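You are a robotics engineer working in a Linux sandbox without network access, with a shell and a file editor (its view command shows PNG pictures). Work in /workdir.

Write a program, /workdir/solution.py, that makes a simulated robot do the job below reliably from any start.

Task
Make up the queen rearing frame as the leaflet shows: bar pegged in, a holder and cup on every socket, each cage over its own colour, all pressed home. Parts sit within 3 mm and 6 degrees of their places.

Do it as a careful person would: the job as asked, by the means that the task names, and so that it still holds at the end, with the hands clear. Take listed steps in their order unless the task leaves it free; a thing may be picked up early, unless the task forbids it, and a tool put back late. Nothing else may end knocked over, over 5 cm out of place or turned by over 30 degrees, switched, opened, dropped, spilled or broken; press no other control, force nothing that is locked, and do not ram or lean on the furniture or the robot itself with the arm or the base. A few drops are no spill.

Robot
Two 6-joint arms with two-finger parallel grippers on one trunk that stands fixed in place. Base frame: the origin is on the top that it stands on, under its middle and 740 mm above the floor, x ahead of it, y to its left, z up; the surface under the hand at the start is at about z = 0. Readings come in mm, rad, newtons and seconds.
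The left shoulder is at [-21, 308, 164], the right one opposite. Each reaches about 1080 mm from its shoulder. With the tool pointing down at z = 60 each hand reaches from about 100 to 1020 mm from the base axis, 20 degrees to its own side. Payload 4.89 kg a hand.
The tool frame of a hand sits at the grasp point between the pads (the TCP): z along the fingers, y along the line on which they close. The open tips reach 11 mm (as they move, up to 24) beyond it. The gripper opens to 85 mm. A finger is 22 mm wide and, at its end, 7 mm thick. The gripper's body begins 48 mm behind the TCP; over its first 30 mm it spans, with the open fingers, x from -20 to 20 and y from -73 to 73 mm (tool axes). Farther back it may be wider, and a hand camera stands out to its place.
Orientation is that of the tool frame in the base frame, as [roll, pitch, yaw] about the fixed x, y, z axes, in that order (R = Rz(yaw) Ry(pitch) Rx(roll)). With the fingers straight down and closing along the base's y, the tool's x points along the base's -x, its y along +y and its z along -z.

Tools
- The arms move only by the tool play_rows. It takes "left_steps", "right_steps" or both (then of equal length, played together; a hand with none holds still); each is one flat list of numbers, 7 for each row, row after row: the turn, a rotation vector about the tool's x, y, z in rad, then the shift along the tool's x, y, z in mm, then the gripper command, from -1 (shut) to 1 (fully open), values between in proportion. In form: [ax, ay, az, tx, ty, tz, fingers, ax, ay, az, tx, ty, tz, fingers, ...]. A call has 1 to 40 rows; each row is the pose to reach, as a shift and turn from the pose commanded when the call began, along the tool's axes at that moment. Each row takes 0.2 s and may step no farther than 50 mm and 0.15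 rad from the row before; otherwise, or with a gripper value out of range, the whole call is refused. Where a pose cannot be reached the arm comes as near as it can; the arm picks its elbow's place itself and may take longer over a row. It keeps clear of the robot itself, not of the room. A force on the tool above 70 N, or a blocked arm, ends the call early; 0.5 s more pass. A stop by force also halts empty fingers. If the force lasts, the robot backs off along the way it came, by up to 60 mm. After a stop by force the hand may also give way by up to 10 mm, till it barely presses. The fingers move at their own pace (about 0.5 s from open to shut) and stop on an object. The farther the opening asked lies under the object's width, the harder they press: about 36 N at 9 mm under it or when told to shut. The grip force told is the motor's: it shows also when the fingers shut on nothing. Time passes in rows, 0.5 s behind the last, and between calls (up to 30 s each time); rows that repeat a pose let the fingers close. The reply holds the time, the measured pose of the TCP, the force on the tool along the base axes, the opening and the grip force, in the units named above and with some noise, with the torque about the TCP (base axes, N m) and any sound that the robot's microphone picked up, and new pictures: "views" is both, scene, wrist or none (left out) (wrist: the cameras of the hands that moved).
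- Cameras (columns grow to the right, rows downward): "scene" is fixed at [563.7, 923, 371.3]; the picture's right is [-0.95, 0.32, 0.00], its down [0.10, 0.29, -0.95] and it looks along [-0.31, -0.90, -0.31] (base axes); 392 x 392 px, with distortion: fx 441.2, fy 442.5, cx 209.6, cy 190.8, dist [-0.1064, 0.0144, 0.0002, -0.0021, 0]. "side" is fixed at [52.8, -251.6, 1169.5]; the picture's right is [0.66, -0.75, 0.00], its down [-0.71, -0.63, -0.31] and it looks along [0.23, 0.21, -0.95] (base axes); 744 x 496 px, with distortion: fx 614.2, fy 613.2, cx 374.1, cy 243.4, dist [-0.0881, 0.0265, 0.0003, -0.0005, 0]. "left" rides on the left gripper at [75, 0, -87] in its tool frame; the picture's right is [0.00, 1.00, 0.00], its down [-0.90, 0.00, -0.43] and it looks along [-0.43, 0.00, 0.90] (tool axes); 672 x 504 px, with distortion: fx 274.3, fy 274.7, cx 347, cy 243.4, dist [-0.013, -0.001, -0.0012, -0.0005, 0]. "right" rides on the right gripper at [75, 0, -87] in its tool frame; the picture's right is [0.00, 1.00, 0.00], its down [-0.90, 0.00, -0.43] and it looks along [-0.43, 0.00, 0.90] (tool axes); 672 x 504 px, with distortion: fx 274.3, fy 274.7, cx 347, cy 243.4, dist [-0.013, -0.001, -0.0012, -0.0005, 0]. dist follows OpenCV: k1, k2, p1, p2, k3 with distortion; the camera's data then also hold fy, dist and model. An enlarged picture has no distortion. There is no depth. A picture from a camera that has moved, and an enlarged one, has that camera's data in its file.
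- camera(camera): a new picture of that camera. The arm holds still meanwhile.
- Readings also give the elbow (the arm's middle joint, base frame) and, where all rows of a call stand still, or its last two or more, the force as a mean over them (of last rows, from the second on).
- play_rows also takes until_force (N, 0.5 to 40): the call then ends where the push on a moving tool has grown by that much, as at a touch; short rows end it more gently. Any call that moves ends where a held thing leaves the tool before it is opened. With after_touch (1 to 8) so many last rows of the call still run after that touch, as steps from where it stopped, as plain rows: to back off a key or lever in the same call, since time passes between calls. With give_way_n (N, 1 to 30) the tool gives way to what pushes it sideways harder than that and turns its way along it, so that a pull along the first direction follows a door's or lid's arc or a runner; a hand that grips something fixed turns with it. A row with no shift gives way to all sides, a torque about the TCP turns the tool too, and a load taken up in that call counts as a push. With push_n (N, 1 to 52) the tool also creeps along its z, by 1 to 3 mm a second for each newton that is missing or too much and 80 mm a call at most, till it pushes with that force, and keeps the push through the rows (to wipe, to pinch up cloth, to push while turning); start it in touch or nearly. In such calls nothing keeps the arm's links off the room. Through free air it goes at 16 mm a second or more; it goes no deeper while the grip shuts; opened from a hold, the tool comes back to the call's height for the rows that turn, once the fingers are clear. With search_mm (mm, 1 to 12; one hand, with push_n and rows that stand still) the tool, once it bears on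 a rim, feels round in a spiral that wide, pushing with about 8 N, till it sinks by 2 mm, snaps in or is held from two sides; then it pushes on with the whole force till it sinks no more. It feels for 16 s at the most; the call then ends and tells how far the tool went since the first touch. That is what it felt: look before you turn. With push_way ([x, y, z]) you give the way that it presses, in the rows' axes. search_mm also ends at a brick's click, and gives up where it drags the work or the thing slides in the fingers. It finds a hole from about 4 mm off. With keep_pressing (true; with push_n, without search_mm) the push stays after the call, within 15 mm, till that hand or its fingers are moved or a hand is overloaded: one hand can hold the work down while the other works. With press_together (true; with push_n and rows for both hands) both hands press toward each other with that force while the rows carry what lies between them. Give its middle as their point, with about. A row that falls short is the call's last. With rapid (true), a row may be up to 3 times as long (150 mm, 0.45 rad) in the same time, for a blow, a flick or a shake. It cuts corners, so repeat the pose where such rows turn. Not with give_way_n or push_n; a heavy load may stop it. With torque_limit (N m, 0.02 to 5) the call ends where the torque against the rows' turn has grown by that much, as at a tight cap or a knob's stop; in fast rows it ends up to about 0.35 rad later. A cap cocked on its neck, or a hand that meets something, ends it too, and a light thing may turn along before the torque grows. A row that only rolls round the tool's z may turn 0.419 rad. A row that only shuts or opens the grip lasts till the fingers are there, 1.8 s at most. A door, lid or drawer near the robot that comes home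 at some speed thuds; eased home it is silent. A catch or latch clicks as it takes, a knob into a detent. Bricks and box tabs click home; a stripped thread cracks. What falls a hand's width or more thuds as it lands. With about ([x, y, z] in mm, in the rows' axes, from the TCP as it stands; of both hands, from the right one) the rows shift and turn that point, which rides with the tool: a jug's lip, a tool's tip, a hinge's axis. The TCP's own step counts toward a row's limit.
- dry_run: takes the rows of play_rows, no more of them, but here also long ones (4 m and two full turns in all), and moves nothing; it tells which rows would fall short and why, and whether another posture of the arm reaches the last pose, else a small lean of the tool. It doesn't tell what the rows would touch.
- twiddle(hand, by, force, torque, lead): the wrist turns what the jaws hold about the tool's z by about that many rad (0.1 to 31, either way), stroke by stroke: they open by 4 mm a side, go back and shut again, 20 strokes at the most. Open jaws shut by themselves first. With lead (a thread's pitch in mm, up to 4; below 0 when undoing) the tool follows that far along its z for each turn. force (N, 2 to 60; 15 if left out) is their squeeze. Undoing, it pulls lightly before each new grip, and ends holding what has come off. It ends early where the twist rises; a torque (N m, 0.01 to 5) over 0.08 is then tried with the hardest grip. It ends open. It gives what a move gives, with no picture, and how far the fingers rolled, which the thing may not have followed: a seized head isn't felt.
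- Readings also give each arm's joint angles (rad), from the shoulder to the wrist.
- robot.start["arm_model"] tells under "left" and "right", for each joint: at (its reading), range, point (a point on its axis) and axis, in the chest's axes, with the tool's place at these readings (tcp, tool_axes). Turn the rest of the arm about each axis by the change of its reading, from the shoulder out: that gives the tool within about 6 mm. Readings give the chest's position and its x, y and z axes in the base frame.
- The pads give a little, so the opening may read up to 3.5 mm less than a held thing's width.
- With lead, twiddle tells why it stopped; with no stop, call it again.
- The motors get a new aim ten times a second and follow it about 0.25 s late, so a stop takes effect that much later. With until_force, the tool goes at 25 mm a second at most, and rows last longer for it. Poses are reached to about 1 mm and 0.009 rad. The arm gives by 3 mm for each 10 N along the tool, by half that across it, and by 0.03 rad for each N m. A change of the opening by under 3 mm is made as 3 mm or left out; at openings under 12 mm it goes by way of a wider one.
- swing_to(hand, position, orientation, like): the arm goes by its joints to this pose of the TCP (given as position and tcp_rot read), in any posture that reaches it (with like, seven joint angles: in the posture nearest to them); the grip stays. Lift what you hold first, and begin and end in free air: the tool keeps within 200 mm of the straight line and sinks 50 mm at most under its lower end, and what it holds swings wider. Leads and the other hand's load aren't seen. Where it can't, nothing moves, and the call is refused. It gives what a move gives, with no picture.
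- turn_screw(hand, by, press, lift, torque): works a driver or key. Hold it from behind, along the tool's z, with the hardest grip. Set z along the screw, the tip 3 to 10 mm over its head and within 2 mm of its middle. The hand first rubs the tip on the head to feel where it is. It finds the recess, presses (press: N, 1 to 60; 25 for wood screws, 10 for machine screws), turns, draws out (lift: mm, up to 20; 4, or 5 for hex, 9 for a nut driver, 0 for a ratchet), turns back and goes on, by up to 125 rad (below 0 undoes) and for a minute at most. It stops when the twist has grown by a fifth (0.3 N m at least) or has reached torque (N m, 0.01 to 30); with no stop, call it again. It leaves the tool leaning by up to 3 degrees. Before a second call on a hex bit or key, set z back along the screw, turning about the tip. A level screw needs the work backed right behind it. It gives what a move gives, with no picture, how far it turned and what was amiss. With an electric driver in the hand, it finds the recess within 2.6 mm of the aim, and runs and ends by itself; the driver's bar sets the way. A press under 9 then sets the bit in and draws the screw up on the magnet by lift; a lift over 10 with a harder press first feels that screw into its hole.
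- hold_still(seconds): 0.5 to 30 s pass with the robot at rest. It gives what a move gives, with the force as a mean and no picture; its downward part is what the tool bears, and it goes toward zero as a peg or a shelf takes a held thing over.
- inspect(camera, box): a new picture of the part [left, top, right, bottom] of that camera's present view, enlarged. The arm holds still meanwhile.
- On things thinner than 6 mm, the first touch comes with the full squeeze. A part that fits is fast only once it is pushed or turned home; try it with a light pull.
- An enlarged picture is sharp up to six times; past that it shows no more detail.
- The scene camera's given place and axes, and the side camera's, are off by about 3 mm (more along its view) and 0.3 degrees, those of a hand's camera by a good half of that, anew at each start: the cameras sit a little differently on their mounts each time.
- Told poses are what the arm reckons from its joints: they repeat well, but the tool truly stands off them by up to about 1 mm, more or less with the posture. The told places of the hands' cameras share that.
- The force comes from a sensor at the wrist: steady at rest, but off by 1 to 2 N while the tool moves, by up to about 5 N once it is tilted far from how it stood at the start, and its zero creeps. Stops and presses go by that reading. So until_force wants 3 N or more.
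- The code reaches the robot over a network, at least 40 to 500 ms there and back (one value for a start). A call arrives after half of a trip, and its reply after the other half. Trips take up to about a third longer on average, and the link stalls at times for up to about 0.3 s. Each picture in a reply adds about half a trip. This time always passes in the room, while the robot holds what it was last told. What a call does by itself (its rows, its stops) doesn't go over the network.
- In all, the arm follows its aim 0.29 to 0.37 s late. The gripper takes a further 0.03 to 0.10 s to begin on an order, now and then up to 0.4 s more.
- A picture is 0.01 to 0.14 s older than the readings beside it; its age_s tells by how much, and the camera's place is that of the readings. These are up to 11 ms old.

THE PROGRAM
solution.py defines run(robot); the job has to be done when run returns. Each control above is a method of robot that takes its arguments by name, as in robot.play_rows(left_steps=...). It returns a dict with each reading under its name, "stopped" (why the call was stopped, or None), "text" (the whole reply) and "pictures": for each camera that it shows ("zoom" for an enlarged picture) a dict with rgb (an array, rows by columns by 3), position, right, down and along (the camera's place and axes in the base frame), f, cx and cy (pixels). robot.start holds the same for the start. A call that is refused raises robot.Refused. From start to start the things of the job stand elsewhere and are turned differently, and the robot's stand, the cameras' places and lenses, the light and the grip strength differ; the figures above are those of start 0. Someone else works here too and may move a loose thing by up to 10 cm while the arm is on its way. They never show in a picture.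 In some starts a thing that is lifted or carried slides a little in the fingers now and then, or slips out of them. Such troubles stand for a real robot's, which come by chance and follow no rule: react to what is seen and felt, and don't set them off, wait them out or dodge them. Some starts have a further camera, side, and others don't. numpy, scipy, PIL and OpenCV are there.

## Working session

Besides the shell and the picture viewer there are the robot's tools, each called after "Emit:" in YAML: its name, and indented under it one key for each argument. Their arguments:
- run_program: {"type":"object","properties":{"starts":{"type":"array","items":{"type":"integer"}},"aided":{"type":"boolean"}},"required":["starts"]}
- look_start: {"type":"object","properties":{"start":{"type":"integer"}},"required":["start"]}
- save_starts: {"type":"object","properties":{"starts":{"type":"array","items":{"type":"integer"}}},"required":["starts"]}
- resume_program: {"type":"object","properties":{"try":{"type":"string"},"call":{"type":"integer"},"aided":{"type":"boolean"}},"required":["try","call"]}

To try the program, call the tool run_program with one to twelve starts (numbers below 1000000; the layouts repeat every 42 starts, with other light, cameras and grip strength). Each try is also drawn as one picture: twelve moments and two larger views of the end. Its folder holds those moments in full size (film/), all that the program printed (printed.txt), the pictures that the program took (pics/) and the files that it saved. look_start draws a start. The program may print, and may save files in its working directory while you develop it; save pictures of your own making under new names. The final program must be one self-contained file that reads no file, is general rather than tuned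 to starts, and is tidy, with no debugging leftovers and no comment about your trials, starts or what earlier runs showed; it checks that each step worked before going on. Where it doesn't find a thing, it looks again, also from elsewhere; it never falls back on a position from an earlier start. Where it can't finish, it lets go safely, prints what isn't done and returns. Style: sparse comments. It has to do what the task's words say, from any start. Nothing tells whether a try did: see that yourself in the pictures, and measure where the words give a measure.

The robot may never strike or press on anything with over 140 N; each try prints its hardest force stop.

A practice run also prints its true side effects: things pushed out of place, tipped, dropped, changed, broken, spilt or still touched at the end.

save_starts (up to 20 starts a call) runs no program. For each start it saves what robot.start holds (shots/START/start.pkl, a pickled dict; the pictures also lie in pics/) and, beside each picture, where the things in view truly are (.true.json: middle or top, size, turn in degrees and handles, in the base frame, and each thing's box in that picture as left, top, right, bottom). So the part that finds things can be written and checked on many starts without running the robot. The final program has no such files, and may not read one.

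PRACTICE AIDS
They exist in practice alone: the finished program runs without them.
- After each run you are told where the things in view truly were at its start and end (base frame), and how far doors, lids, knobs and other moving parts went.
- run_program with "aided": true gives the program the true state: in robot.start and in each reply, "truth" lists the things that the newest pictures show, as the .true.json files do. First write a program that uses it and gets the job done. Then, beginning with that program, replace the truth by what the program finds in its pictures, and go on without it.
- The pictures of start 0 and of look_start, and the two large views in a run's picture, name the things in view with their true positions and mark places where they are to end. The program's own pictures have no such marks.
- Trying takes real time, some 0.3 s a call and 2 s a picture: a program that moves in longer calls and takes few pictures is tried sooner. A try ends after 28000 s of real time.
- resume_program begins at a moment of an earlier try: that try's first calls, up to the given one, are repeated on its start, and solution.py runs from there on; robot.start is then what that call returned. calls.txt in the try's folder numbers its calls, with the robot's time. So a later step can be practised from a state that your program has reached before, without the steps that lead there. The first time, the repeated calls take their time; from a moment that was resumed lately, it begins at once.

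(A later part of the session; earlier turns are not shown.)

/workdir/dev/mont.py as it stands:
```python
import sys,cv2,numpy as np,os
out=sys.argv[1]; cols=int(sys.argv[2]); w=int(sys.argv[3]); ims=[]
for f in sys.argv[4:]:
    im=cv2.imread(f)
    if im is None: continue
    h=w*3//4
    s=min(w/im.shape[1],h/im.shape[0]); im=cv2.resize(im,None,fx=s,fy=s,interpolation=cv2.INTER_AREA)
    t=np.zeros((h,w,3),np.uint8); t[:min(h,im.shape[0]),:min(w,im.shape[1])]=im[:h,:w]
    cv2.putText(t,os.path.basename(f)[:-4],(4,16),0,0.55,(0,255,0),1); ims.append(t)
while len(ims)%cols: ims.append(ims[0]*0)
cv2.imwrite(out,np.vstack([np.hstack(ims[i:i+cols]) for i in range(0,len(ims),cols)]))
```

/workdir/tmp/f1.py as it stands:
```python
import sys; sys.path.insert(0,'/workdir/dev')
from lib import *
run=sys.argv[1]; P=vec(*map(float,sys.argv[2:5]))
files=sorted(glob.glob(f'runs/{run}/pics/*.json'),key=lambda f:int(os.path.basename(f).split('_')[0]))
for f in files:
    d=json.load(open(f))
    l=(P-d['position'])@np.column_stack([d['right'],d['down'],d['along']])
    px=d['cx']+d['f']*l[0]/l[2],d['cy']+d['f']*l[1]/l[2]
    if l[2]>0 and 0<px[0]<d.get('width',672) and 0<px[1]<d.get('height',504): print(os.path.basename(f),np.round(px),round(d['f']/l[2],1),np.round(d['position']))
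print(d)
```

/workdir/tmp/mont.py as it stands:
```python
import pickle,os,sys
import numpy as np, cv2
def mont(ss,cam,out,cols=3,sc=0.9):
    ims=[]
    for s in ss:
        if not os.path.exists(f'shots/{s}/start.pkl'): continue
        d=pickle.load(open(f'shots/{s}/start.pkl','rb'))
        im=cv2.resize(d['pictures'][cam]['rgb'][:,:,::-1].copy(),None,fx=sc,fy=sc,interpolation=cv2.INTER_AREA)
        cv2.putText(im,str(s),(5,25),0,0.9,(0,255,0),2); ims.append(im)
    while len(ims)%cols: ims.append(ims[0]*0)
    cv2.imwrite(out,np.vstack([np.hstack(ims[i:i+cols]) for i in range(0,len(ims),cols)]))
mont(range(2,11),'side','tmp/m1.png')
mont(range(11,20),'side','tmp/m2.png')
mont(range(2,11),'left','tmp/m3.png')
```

View /workdir/tmp/e060a.png

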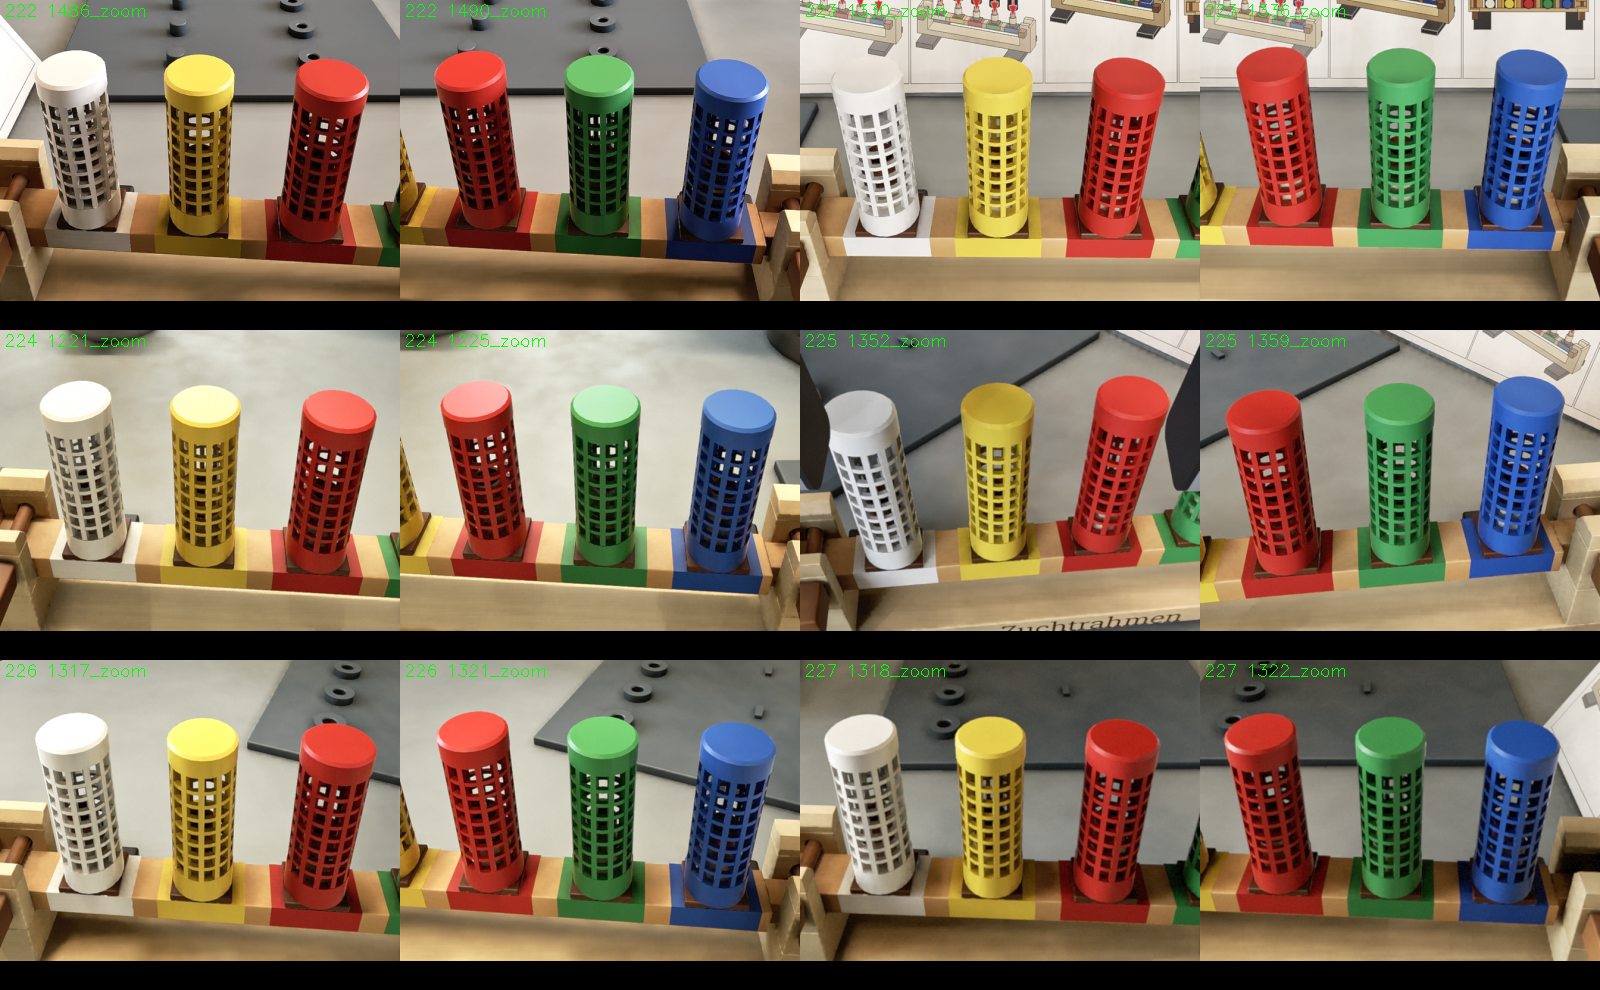

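View /workdir/tmp/e060b.png

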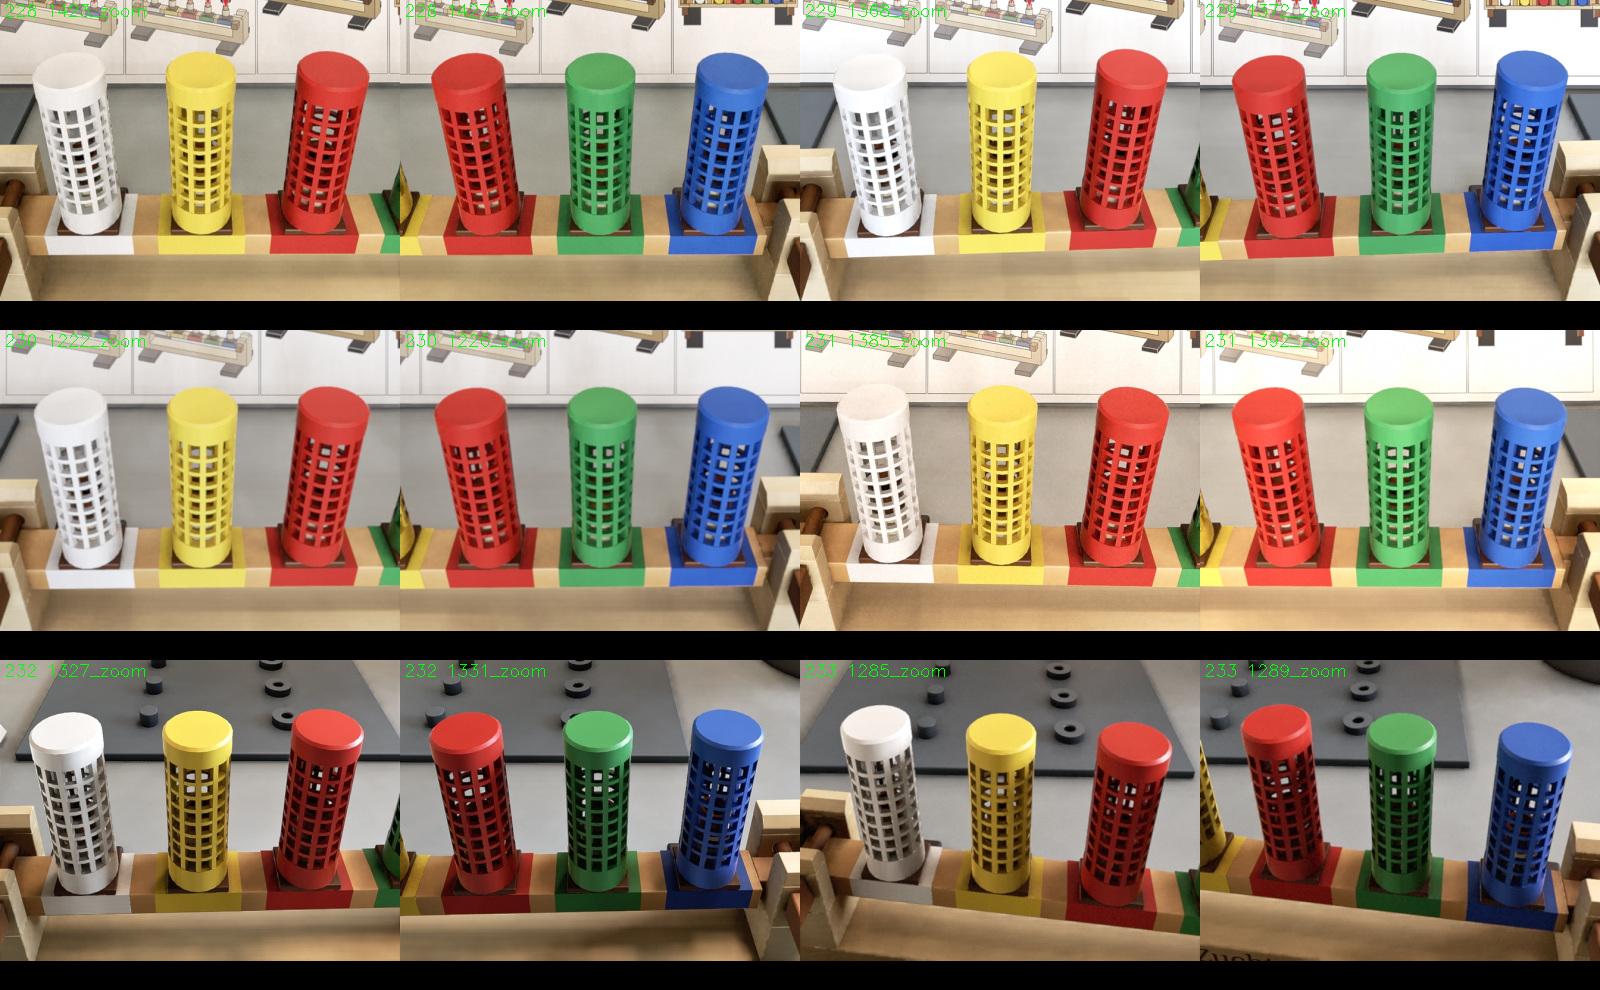

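```bash
cd /workdir && cat runs/060_start232/printed.txt; grep -v "s play_rows$\|s inspect$\|s camera$\|s dry_run$" runs/060_start232/calls.txt | cut -c1-140 | head -70; grep -n "met something" solution.py
```

```text
the holder on yellow: the holder is not in its place; looking again
the holder on yellow: the left hand met something; looking again
The frame is made up.
847:        self.bumps = []  # where the fingers have met something that was not seen
1218:            raise Touched(f"the {self.name} hand met something") if touched else Setback(f"the {self.name} hand fell short")
```

View /workdir/runs/060_start232/film.png

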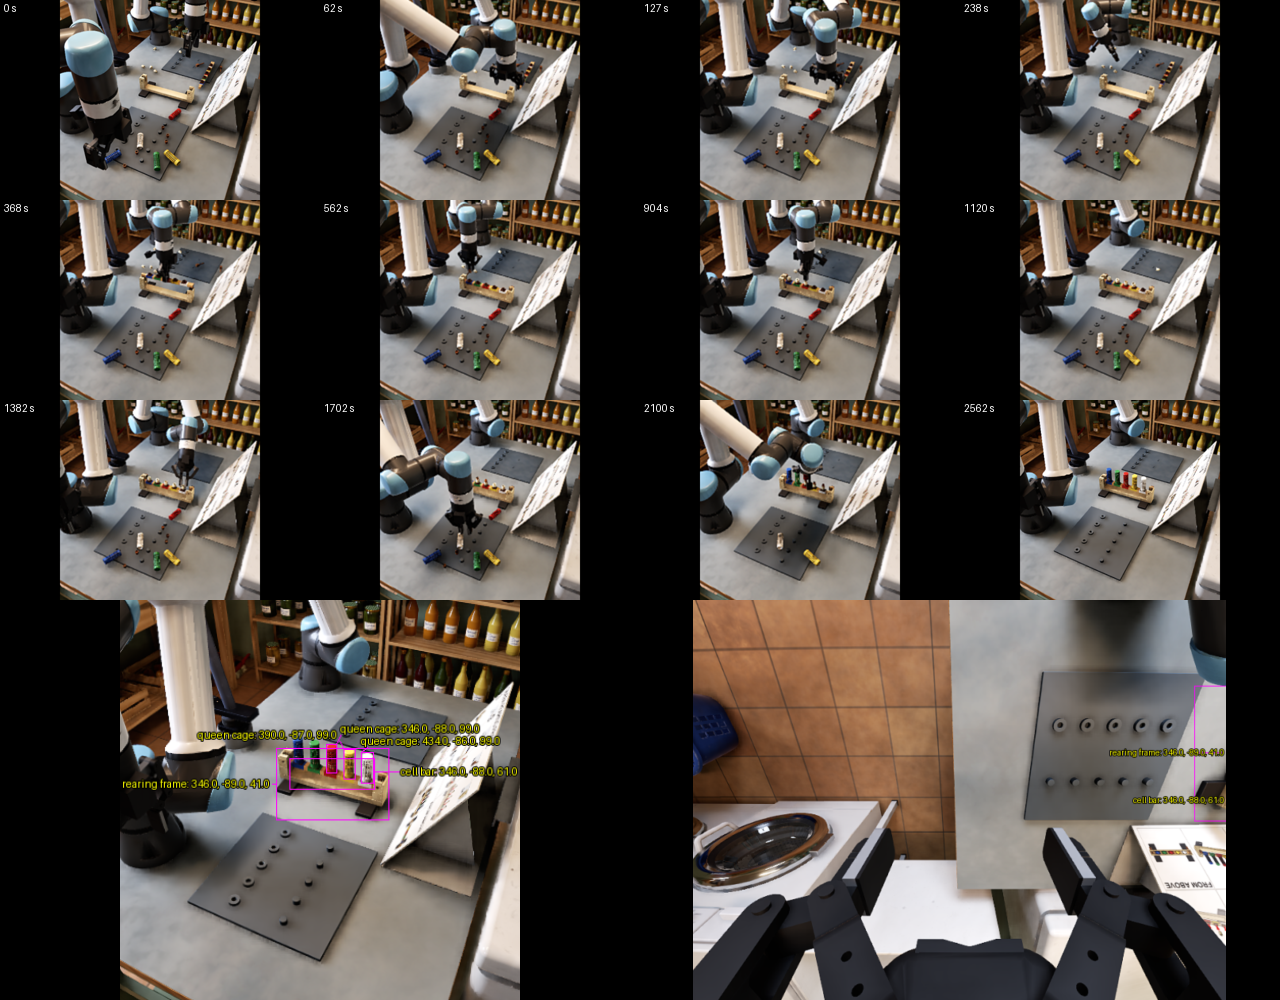

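```bash
cd /workdir && awk '$2>900 && $2<1400 {print $1,$2}' runs/060_start232/calls.txt | sed -n '1~25p' | tr '\n' ';'; echo; python3 tmp/f1.py 060_start232 390 -87 72 | awk -F_ '$1>480 && $1<800' | cut -c1-70
```

```text
457 900.9;482 951.5;507 998.2;532 1060.7;557 1101.1;582 1157.2;607 1206.5;632 1271.3;657 1315.2;682 1368.6;
488_left.json [397. 126.] 2.3 [460. -18. 159.]
492_zoom.json [555.  78.] 9.9 [459. -18. 112.]
533_zoom.json [336. 358.] 8.4 [ 383. -117.  263.]
534_left.json [347. 295.] 1.4 [ 383. -117.  263.]
538_zoom.json [342. 263.] 6.9 [ 382. -114.  219.]
552_zoom.json [340. 241.] 5.9 [370. -17. 239.]
557_zoom.json [336. 232.] 6.6 [389.  45. 207.]
561_zoom.json [336. 250.] 6.5 [ 390. -176.  238.]
563_zoom.json [333. 255.] 2.6 [390. -88. 290.]
564_right.json [347. 176.] 1.3 [390. -88. 290.]
576_zoom.json [ 76. 142.] 8.6 [340. -57. 166.]
615_zoom.json [46. 64.] 9.2 [349. -56. 166.]
641_left.json [345. 187.] 1.7 [453.  26. 174.]
660_left.json [606. 326.] 1.1 [422. 176. 290.]
667_zoom.json [338. 233.] 6.6 [390.  45. 204.]
670_zoom.json [335. 248.] 6.5 [ 390. -176.  238.]
672_zoom.json [333. 256.] 2.6 [390. -89. 289.]
673_right.json [346. 176.] 1.3 [390. -89. 289.]
678_zoom.json [333. 211.] 8.3 [440. -77. 264.]
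682_zoom.json [330. 191.] 10.7 [437. -73. 218.]
692_right.json [344. 235.] 1.5 [ 390. -164.  244.]
695_zoom.json [335. 218.] 7.0 [ 391. -163.  199.]
709_zoom.json [334. 249.] 5.9 [ 390. -162.  238.]
737_left.json [270. 177.] 1.8 [396.  39. 173.]
741_zoom.json [ 14. 152.] 7.8 [395.  38. 128.]
756_zoom.json [ 80. 184.] 6.1 [415. -16. 238.]
784_right.json [165. 228.] 1.4 [ 259. -166.  258.]
```

```bash
cd /workdir && sed -n '/^class Job/,$p' solution.py
```

```text
class Job:
    """Fills the seats in the leaflet's order, and looks again whenever a step goes wrong."""

    def __init__(self, robot):
        self.scene = Scene()
        self.hands = left, right = [Hand(robot, name, self.scene) for name in ("left", "right")]
        left.other, right.other = right, left
        self.sight = Sight(self.scene, self.hands)

    def work(self):
        self.survey()
        for _ in range(4):
            while seat := self.next_seat():
                seat.tries += 1
                try:
                    self.serve(seat)
                except Setback as trouble:
                    print(f"{seat.name}: {trouble}; looking again")
                    self.recover(trouble)
            if self.inspect():
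                return

    def next_seat(self):
        for seat in self.scene.seats:
            if not seat.part and seat.tries < TRIES and (seat.needs is None or seat.needs.part):
                return seat
        return None

    def survey(self):
        for _ in range(3):
            with contextlib.suppress(Setback):
                return self.sight.survey()
        return self.sight.survey()

    def serve(self, seat):
        """Puts a part in the seat, or else moves one to where it can be taken for that."""
        wanted = lambda: [part for part in self.scene.loose() if (part.kind, part.colour) == (seat.kind, seat.colour)]
        if seat.doubtful and self.adopt(seat):
            return
        if not wanted():
            seat.tries += 1
            self.survey()
        cocked = [part for part in wanted() if norm(part.middle - self.scene.filling(seat).middle) < seat.depth + 10]
        parts = cocked or sorted(wanted(), key=lambda part: norm(part.middle - self.scene.frame[:3, 3]))
        shover = Shover(self.scene, self.hands, seat.tries)
        if not parts:
            if seat.kind == "cup" and seat.tries > 2 and (shove := next(shover.on_frame(), None)):
                self.shove(*shove)  # a cup can roll out of sight under the rail
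            raise Setback("no such part is to be seen")
        part, hand, grasp, resting = self.choose(parts, seat)
        if hand is None:
            part = parts[seat.tries % len(parts)]
            shove = shover.freeing(part)
            for hindrances in [self.scene.bumps] + [hand.barred for hand in self.hands]:
                hindrances.clear()
            if shove:
                self.shove(*shove)
            raise PartLost(part, "lay where the fingers could not take it")
        self.pick(hand, grasp, part, max(0.55 - 0.04 * seat.tries, SURE))
        if resting is None:
            self.fit(hand, seat)
        else:
            self.set_down(hand, resting)

    def adopt(self, seat):
        """After a mishap at a seat, finds out whether the part has got into it all the same, and if so presses it home."""
        part = self.scene.filling(seat)
        if seat.kind != "peg" and self.standing(seat) is None:
            seat.doubtful = False
            self.sight.rescan(part.middle)
            return False
        self.scene.add(part)
        self.scene.fill(seat, part)
        self.settle(min(self.hands, key=lambda hand: hand.parked), seat, False)
        return True

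    def choose(self, parts, seat):
        """The part, hand and grasp to go on with, and where to lay the part down if it cannot go straight to the seat."""
        least, best = np.inf, (None,) * 4
        for part in parts:
            if least > 6:
                cost, hand, grasp = Planner(self.scene, part).direct(self.hands, seat)
                if cost + 4 * part.troubles < least:
                    least, best = cost + 4 * part.troubles, (part, hand, grasp, None)
        for part in parts:
            if least > 13:
                cost, *plan = Planner(self.scene, part).staging(self.hands, seat)
                if cost + 2 < least:
                    least, best = cost + 2, (part, *plan)
        return best

    def shove(self, hand, T, by, of_frame, opening, shut):
        way, up, entry, gone = unit(by), -T[:3, 2], shifted(T, by * (opening > 0)), 0
        hand.other.park()
        hand.travel(shifted(entry, 50 * up), opening)
        if not hand.line(entry, 8, until_force=5):
            if opening and not hand.line(T, 1.5, until_force=5):
                hand.rest(shut)
            hand.line(shifted(T, by), 3, until_force=12 if of_frame else 5)
            gone = max((hand.T - T)[:3, 3] @ way - RUN_UP, 0)
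            hand.rest(opening)
        hand.line(shifted(hand.T, 50 * up - 2 * way), 12)
        if of_frame:
            self.scene.move_frame(shifted(self.scene.frame, gone * way))
            self.scene.frame_shoved += gone * way
        self.sight.check_frame()

    def pick(self, hand, grasp, part, least_share):
        part.troubles += 1
        on_part = inverse(part.T) @ grasp.T
        hand.other.park()
        hand.travel(shifted(grasp.T, 60 * grasp.up), grasp.opening)
        for height, play in (14, 8), (0, 3):
            moved = self.sight.follow(hand, part, least_share - 0.08 * (height == 0))
            grasp.T = part.T @ on_part
            if moved > play or Planner(self.scene, part, 0.7).finger_cost(grasp.T, grasp.width, grasp.opening)[0] == np.inf:
                raise Setback(f"the {part} lies a little differently")
            try:
                hand.approach(shifted(grasp.T, height * grasp.up), 8 if height else 2)
            except Touched:
                tips = carry(hand.T, [(0, side * (hand.width + 7) / 2, tip_reach(hand.width)) for side in (1, -1)])
                self.scene.bumps += [drum(np.eye(4), 3, 0, tip[2], tip[:2]) for tip in tips]
                raise
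        miss = carry(inverse(hand.T), grasp.T[:3, 3]) * (1, 0, 1)
        hand.rest(max(grasp.width - SQUEEZE[part.kind], 0))
        hand.rest()
        if abs(hand.width - grasp.width + 0.3) > 2:
            hand.rest(grasp.opening)
            raise PartLost(part)
        hand.held, hand.hold, hand.grasp = part, shifted(grasp.hold, miss), grasp
        self.scene.bumps.clear()
        if hand.line(shifted(hand.T, 70 * grasp.up), 20):
            raise Setback(f"the {part} does not come up")

    def let_go(self, hand, up):
        part, hand.held = hand.held, None
        part.T = hand.T @ hand.hold
        hand.rest(hand.grasp.width + 2 * LEEWAY)
        hand.line(shifted(hand.T, 55 * up), 12)
        return part

    def set_down(self, hand, T, up=None):
        """Lays the held part down with the tool at T, and finds how it has come to lie."""
        up = upward(T) if up is None else up
        hand.travel(shifted(T, 50 * up))
        hand.line(shifted(T, 10 * up), 8, until_force=5)
        zero = hand.rest()
        hand.push(-up, (hand.T - T)[:3, 3] @ up + 1.5, 2.0, zero, 2.0)
        part = self.let_go(hand, up)
        self.scene.forget(part)
        self.sight.rescan(part.middle)

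    def fit(self, hand, seat):
        """Brings the held part to its seat, puts it in and presses it home."""
        target = self.aim(hand, seat)
        hand.snapped, seat.doubtful = False, True
        {"bar": self.lower_bar, "peg": self.slide_peg}.get(seat.kind, self.plug_in)(hand, seat, target)
        self.scene.fill(seat, self.let_go(hand, upward(hand.T)))
        self.settle(hand, seat, hand.snapped)

    def settle(self, hand, seat, snapped):
        """Gets a part that stands in its seat fully home; if that fails, the seat counts as open again."""
        try:
            self.drive_peg(seat) if seat.kind == "peg" else self.press(hand, seat, snapped)
        except Setback as trouble:
            seat.doubtful = not isinstance(trouble, PartLost)
            self.scene.forget(seat.part)
            raise

    def aim(self, hand, seat):
        """Hovers high over the seat and checks the hold. Gives the pose on the frame that the part is to take."""
        scene, part = self.scene, hand.held
        for _ in range(3):
            _, T = Planner(scene, part, 0.7).seating(hand, hand.hold, hand.grasp, seat)
            if T is None:
                break
            target, frame = inverse(scene.frame) @ T @ hand.hold, scene.frame
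            aside = -50 * np.sign(frame[0, 1]) * frame[:3, 1] * (seat.kind == "bar")
            hand.travel(shifted(self.tool_for(hand, frame, target, seat, seat.depth + 5), 45 * Z + aside))
            view = hand.view(carry(hand.T @ hand.hold, (0, 0, LENGTH.get(part.kind, 0) / 2)), LENGTH.get(part.kind, 300) + 35)
            slid = self.sight.in_hand(hand, view)
            self.sight.frame_past(hand, view, ["frame", "bar"], 3.0, True)
            if slid < 1.5 and apart(frame, scene.frame)[0] < 4:
                return target
        raise Setback(f"the {part} sits badly in the fingers")

    def tool_for(self, hand, frame, target, seat, short):
        return frame @ shifted(target, (short - hand.grasp.short) * seat.out) @ inverse(hand.hold)

    def sight_in(self, hand, seat, check_hold=True):
        """Looks at the held part and its seat together. Gives the frame's pose as this hand sees it."""
        span = {"bar": 330, "peg": 120, "cage": 130}.get(seat.kind, 90)
        view = hand.view(carry(hand.T @ hand.hold, (0, 0, LENGTH.get(seat.kind, 0) / 4)), span)
        if check_hold:
            self.sight.in_hand(hand, view)
        if seat.kind == "bar":
            return self.scene.frame
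        if seat.kind == "peg":
            return self.sight.frame_past(hand, view, ["frame", "bar"], 2.1, True)
        return self.sight.frame_past(hand, view, ["bar", "holder", "cup"], 1.0, False)

    def lower_bar(self, hand, seat, target):
        """The bar is as long as its gap, so one end goes in first and is set against its wall before the other follows."""
        def path(frame, x, z, tilt):
            end = carry(target, (132, 0, 0))
            return frame @ shifted(turned(target, tilt * Y, end), vec(x, 0, z - SLOT_FLOOR)) @ inverse(hand.hold)

        hand.line(path(self.scene.frame, -2.5, POST_TOP + 30, 0.05), 15)
        hand.approach(path(self.scene.frame, -2.5, POST_TOP + 5, 0.05), 8)
        frame = self.sight_in(hand, seat)
        hand.approach(path(frame, -2.5, POST_TOP + 3, 0.05))
        zero = hand.rest()
        try:
            for x, tilt in ((-2.5, 0.05), (1.5, 0.05), (1.5, 0), (0.9, 0)):
                if hand.line(path(frame, x, 72, tilt), 1.5, until_force=9):
                    raise Setback("the bar catches on a post")
            home = path(frame, 0.9, SLOT_FLOOR, 0)
            place, _ = hand.push(-Z, hand.T[2, 3] - home[2, 3] + 1, LIMIT_IN_FINGERS["bar"], zero, 4.0)
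            if place[2] - home[2, 3] > 5:
                raise Setback("the bar sticks in the slots")
        except Setback:
            hand.line(shifted(hand.T, 45 * Z), 8)
            raise

    def slide_peg(self, hand, seat, target):
        """The frame slides at a light push, so the peg goes in by short steps and its way is judged from pictures."""
        frame, outside = self.scene.frame, seat.depth + 4
        out = lambda: frame[:3, :3] @ seat.out
        place = lambda short: self.tool_for(hand, frame, target, seat, short)
        left = lambda: (hand.T - place(0))[:3, 3] @ out()
        hand.approach(place(outside), 8)
        for lift in (0, -1.5, 1.5, -3, 3):
            frame = self.sight_in(hand, seat)
            hand.approach(shifted(place(outside), lift * Z), 3)
            zero = hand.rest()
            try:
                for _ in range(4):
                    hand.push(-out(), left() + 1.2, 2.2, zero, 3.5)
                    frame = self.sight_in(hand, seat, False)
                    if not 1.0 < left() < seat.depth - 8:
                        break
                    hand.approach(shifted(place(left()), (hand.T - place(0))[2, 3] * Z), 3)
            except Setback as trouble:
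                print(f"{seat.name}: {trouble}")
            if left() < 5:
                return
            hand.line(shifted(hand.T, (outside - left()) * out()), 4, until_force=15)
        raise Setback("the peg does not go through its holes")

    def drive_peg(self, seat):
        """Works on a peg in its holes till it is seen to be home with its head square."""
        stops = seat.stops
        for limit in (2.2, 2.2, 2.8, 4, 4, None):
            off = self.standing(seat)
            if seat.is_home(off) or off is None and seat.stops > stops:
                return
            if limit:
                self.pinch_peg(seat, 8 if off is None else off[2, 3], 0 if seat.is_deep(off) else limit)
        raise Setback("the peg is not home")

    def pinch_peg(self, seat, short, limit):
        """Takes a peg by its head, which turns it square, and pushes it with up to limit N."""
        part, out = seat.part, seat.part.T[:3, 2]
        part.T = shifted(self.scene.frame @ seat.T, short * out)
        _, hand, grasp = Planner(self.scene, part).taking(self.hands, seat)
        if hand is None:
            raise Setback("there is no room to take the peg")
        hand.other.park()
        hand.travel(shifted(grasp.T, 45 * grasp.up), grasp.opening)
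        hand.approach(grasp.T, 8)
        zero = hand.rest()
        hand.rest(grasp.width - SQUEEZE["peg"])
        hand.rest()
        gripped = hand.width > grasp.width - 2.5
        seat.pinches += 1
        if gripped and limit and hand.push(-out, short + 1.5, limit, zero, 2.0)[1] > 2:
            seat.stops += 1
        hand.rest(grasp.opening)
        hand.line(shifted(hand.T, 45 * grasp.up), 8)
        if not gripped:
            raise PartLost(part, "is not in its place")

    def plug_in(self, hand, seat, target):
        """Sets a holder, cup or cage on its mate, and tries a little to the sides if it stands on the rim."""
        frame, short = self.scene.frame, hand.grasp.short
        hand.approach(self.tool_for(hand, frame, target, seat, seat.depth + 5), 8)
        for ahead, aside in (0, 0), (1.6, 0), (-1.6, 0), (0, 1.6), (0, -1.6):
            frame = self.sight_in(hand, seat)
            sideways = hand.T[:3, 1] * (1, 1, 0)
            home = shifted(self.tool_for(hand, frame, target, seat, 0), aside * sideways + ahead * np.cross(sideways, Z))
            hand.approach(shifted(home, (seat.depth + 2.5) * Z))
            zero = hand.rest()
            if seat.depth > 10 and not hand.line(shifted(home, 6 * Z), 2.5, until_force=5):
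                hand.rest()
            place, _ = hand.push(-Z, hand.T[2, 3] - home[2, 3] - short + 0.5, LIMIT_IN_FINGERS[seat.kind], zero, drift=2.0)
            if hand.snapped or place[2] - home[2, 3] < 4.5:
                return
            hand.line(shifted(home, (seat.depth + 5) * Z), 5)
        raise Setback(f"the {hand.held} does not go in")

    def poise(self, hand, seat, point):
        """Brings shut fingertips over a point of the frame, this hand's if it can. Gives the hand and its pose at the point."""
        for hand in hand, hand.other:
            T = Planner(self.scene, seat.part).pressing(hand, point)
            if T is not None:
                hand.other.park()
                hand.travel(shifted(T, 40 * Z), 0)
                return hand, T
        raise Setback("there is no room to press")

    def press(self, hand, seat, snapped):
        """Presses a part home with the shut fingertips, which also tells its height."""
        scene, part = self.scene, seat.part
        top = carry(seat.T, (0, 0, LENGTH.get(part.kind, SOCKET_TOP)))
        hand, T = self.poise(hand, seat, carry(scene.frame, top))
        view = hand.view(part.middle, 330 if part.kind == "bar" else LENGTH[part.kind] + 90)
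        frame = self.sight.fit_frame([view], ["frame"] if part.kind == "bar" else ["bar"], 2.1 if part.kind == "bar" else 1.0)
        if self.sight.stands(seat, [view], frame) is None:
            if self.standing(seat) is None:
                raise PartLost(part, "is not in its place")
            hand, T = self.poise(hand, seat, carry(scene.frame, top))
        T = pose(carry(frame, top) + tip_reach(0) * Z, T[:3, :3])
        hand.approach(shifted(T, 9 * Z), 8)
        zero = hand.rest()
        for limit in (12,) if part.kind == "bar" else (48, 58):
            hand.snapped = snapped
            place, load = hand.push(-Z, hand.T[2, 3] - T[2, 3] + 3, limit, zero, 4.0)
            height, snapped = place[2] - T[2, 3], hand.snapped
            if snapped or load < 5 or part.kind == "cup" and height < 1.5:
                break
        hand.line(shifted(T, 40 * Z), 12)
        if load < 5 or height > 2.2:
            raise Setback(f"the {part} is not home")

    def standing(self, seat):
        """Looks at a seat, from two sides if need be. Gives the pose of a part in it, reckoned from home, or None."""
        across, middle, seen = bearing(self.scene.frame[:3, 1]), self.scene.filling(seat).middle, []
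        looks = ([(0, None), (0.8, across)], [(0.4, across + 1)]) if seat.kind == "peg" else ([(0.8, across)], [(0.5, across + np.pi)])
        for ways in looks:
            views = [view for slant, azimuth in ways if (view := self.sight.look(middle, slant, LENGTH.get(seat.kind, 220) + 80, azimuth))]
            if views:
                frame = self.sight.fit_frame(views, ["frame"] if seat.kind in ("bar", "peg") else ["frame", "bar"], 2.1)
                off = self.sight.stands(seat, views, frame)
                if off is not None:
                    return off
            seen += views
        if seat.kind not in ("bar", "peg"):
            self.sight.find_cocked(seat, seen)
        return None

    def inspect(self):
        """Goes over the finished frame and presses home what is not. Tells whether all was in place."""
        good = True
        for seat in reversed(self.scene.seats):
            try:
                if seat.part and seat.kind in ("peg", "cage") and not seat.is_home(self.standing(seat)):
                    good = False
                    self.settle(min(self.hands, key=lambda hand: hand.parked), seat, False)
            except Setback as trouble:
                good = False
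                print(f"{seat.name}: {trouble}; looking again")
                self.recover(trouble)
        return good

    def recover(self, trouble):
        """Gets the hands clear and empty, and brings the scene up to date."""
        for _ in range(3):
            try:
                for hand in self.hands:
                    self.clear(hand)
                if isinstance(trouble, PartLost):
                    self.scene.forget(trouble.part)
                    self.sight.rescan(trouble.part.middle)
                elif isinstance(trouble, FrameLost):
                    self.survey()
                return
            except Setback as more:
                trouble = more if isinstance(more, FrameLost) else trouble

    def clear(self, hand):
        part, where = hand.held, hand.T[:3, 3]
        if part and hand.width < hand.grasp.width - 2.5:
            hand.held = None
            self.scene.forget(part)
        if hand.travel_room(hand.q, self.scene.obstacles(without=[hand.held]), hand.other.q) < 15 and hand.T[2, 3] < 200:
            if hand.line(shifted(hand.T, 55 * Z), 10, until_force=5 if hand.held else 15) and hand.held:
                self.scene.forget(self.let_go(hand, Z))
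        if hand.held:
            self.set_down(hand, hand.grasp.T, hand.grasp.up)
        elif part:
            self.sight.rescan(where)

    def leave(self):
        """Lays down what is still held, parks the arms and tells what is not done."""
        for step in (self.clear, Hand.park, Hand.park):
            for hand in self.hands:
                try:
                    step(hand)
                except Setback as trouble:
                    print(trouble)
        missing = [seat.name for seat in self.scene.seats if not seat.part]
        print("Not done: " + ", ".join(missing) if missing else "The frame is made up.")


def run(robot):
    job = Job(robot)
    try:
        job.work()
    except Setback as trouble:
        print(f"Giving up: {trouble}")
    finally:
        job.leave()
```

```bash
cd /workdir/runs/060_start232/pics && fs=$(ls *.png | sort -n | awk -F_ '$1>=512 && $1<=682'); echo $fs; python3 /workdir/dev/mont.py /workdir/tmp/m232.png 6 280 $fs
```

```text
520_zoom.png 524_zoom.png 533_zoom.png 534_left.png 538_zoom.png 552_zoom.png 557_zoom.png 561_zoom.png 563_zoom.png 564_right.png 566_zoom.png 568_zoom.png 570_zoom.png 572_zoom.png 574_zoom.png 576_zoom.png 580_zoom.png 585_zoom.png 606_zoom.png 607_left.png 609_zoom.png 611_zoom.png 613_zoom.png 615_zoom.png 621_zoom.png 623_zoom.png 628_zoom.png 632_zoom.png 640_zoom.png 641_left.png 659_zoom.png 660_left.png 662_zoom.png 664_zoom.png 667_zoom.png 670_zoom.png 672_zoom.png 673_right.png 678_zoom.png 682_zoom.png
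```

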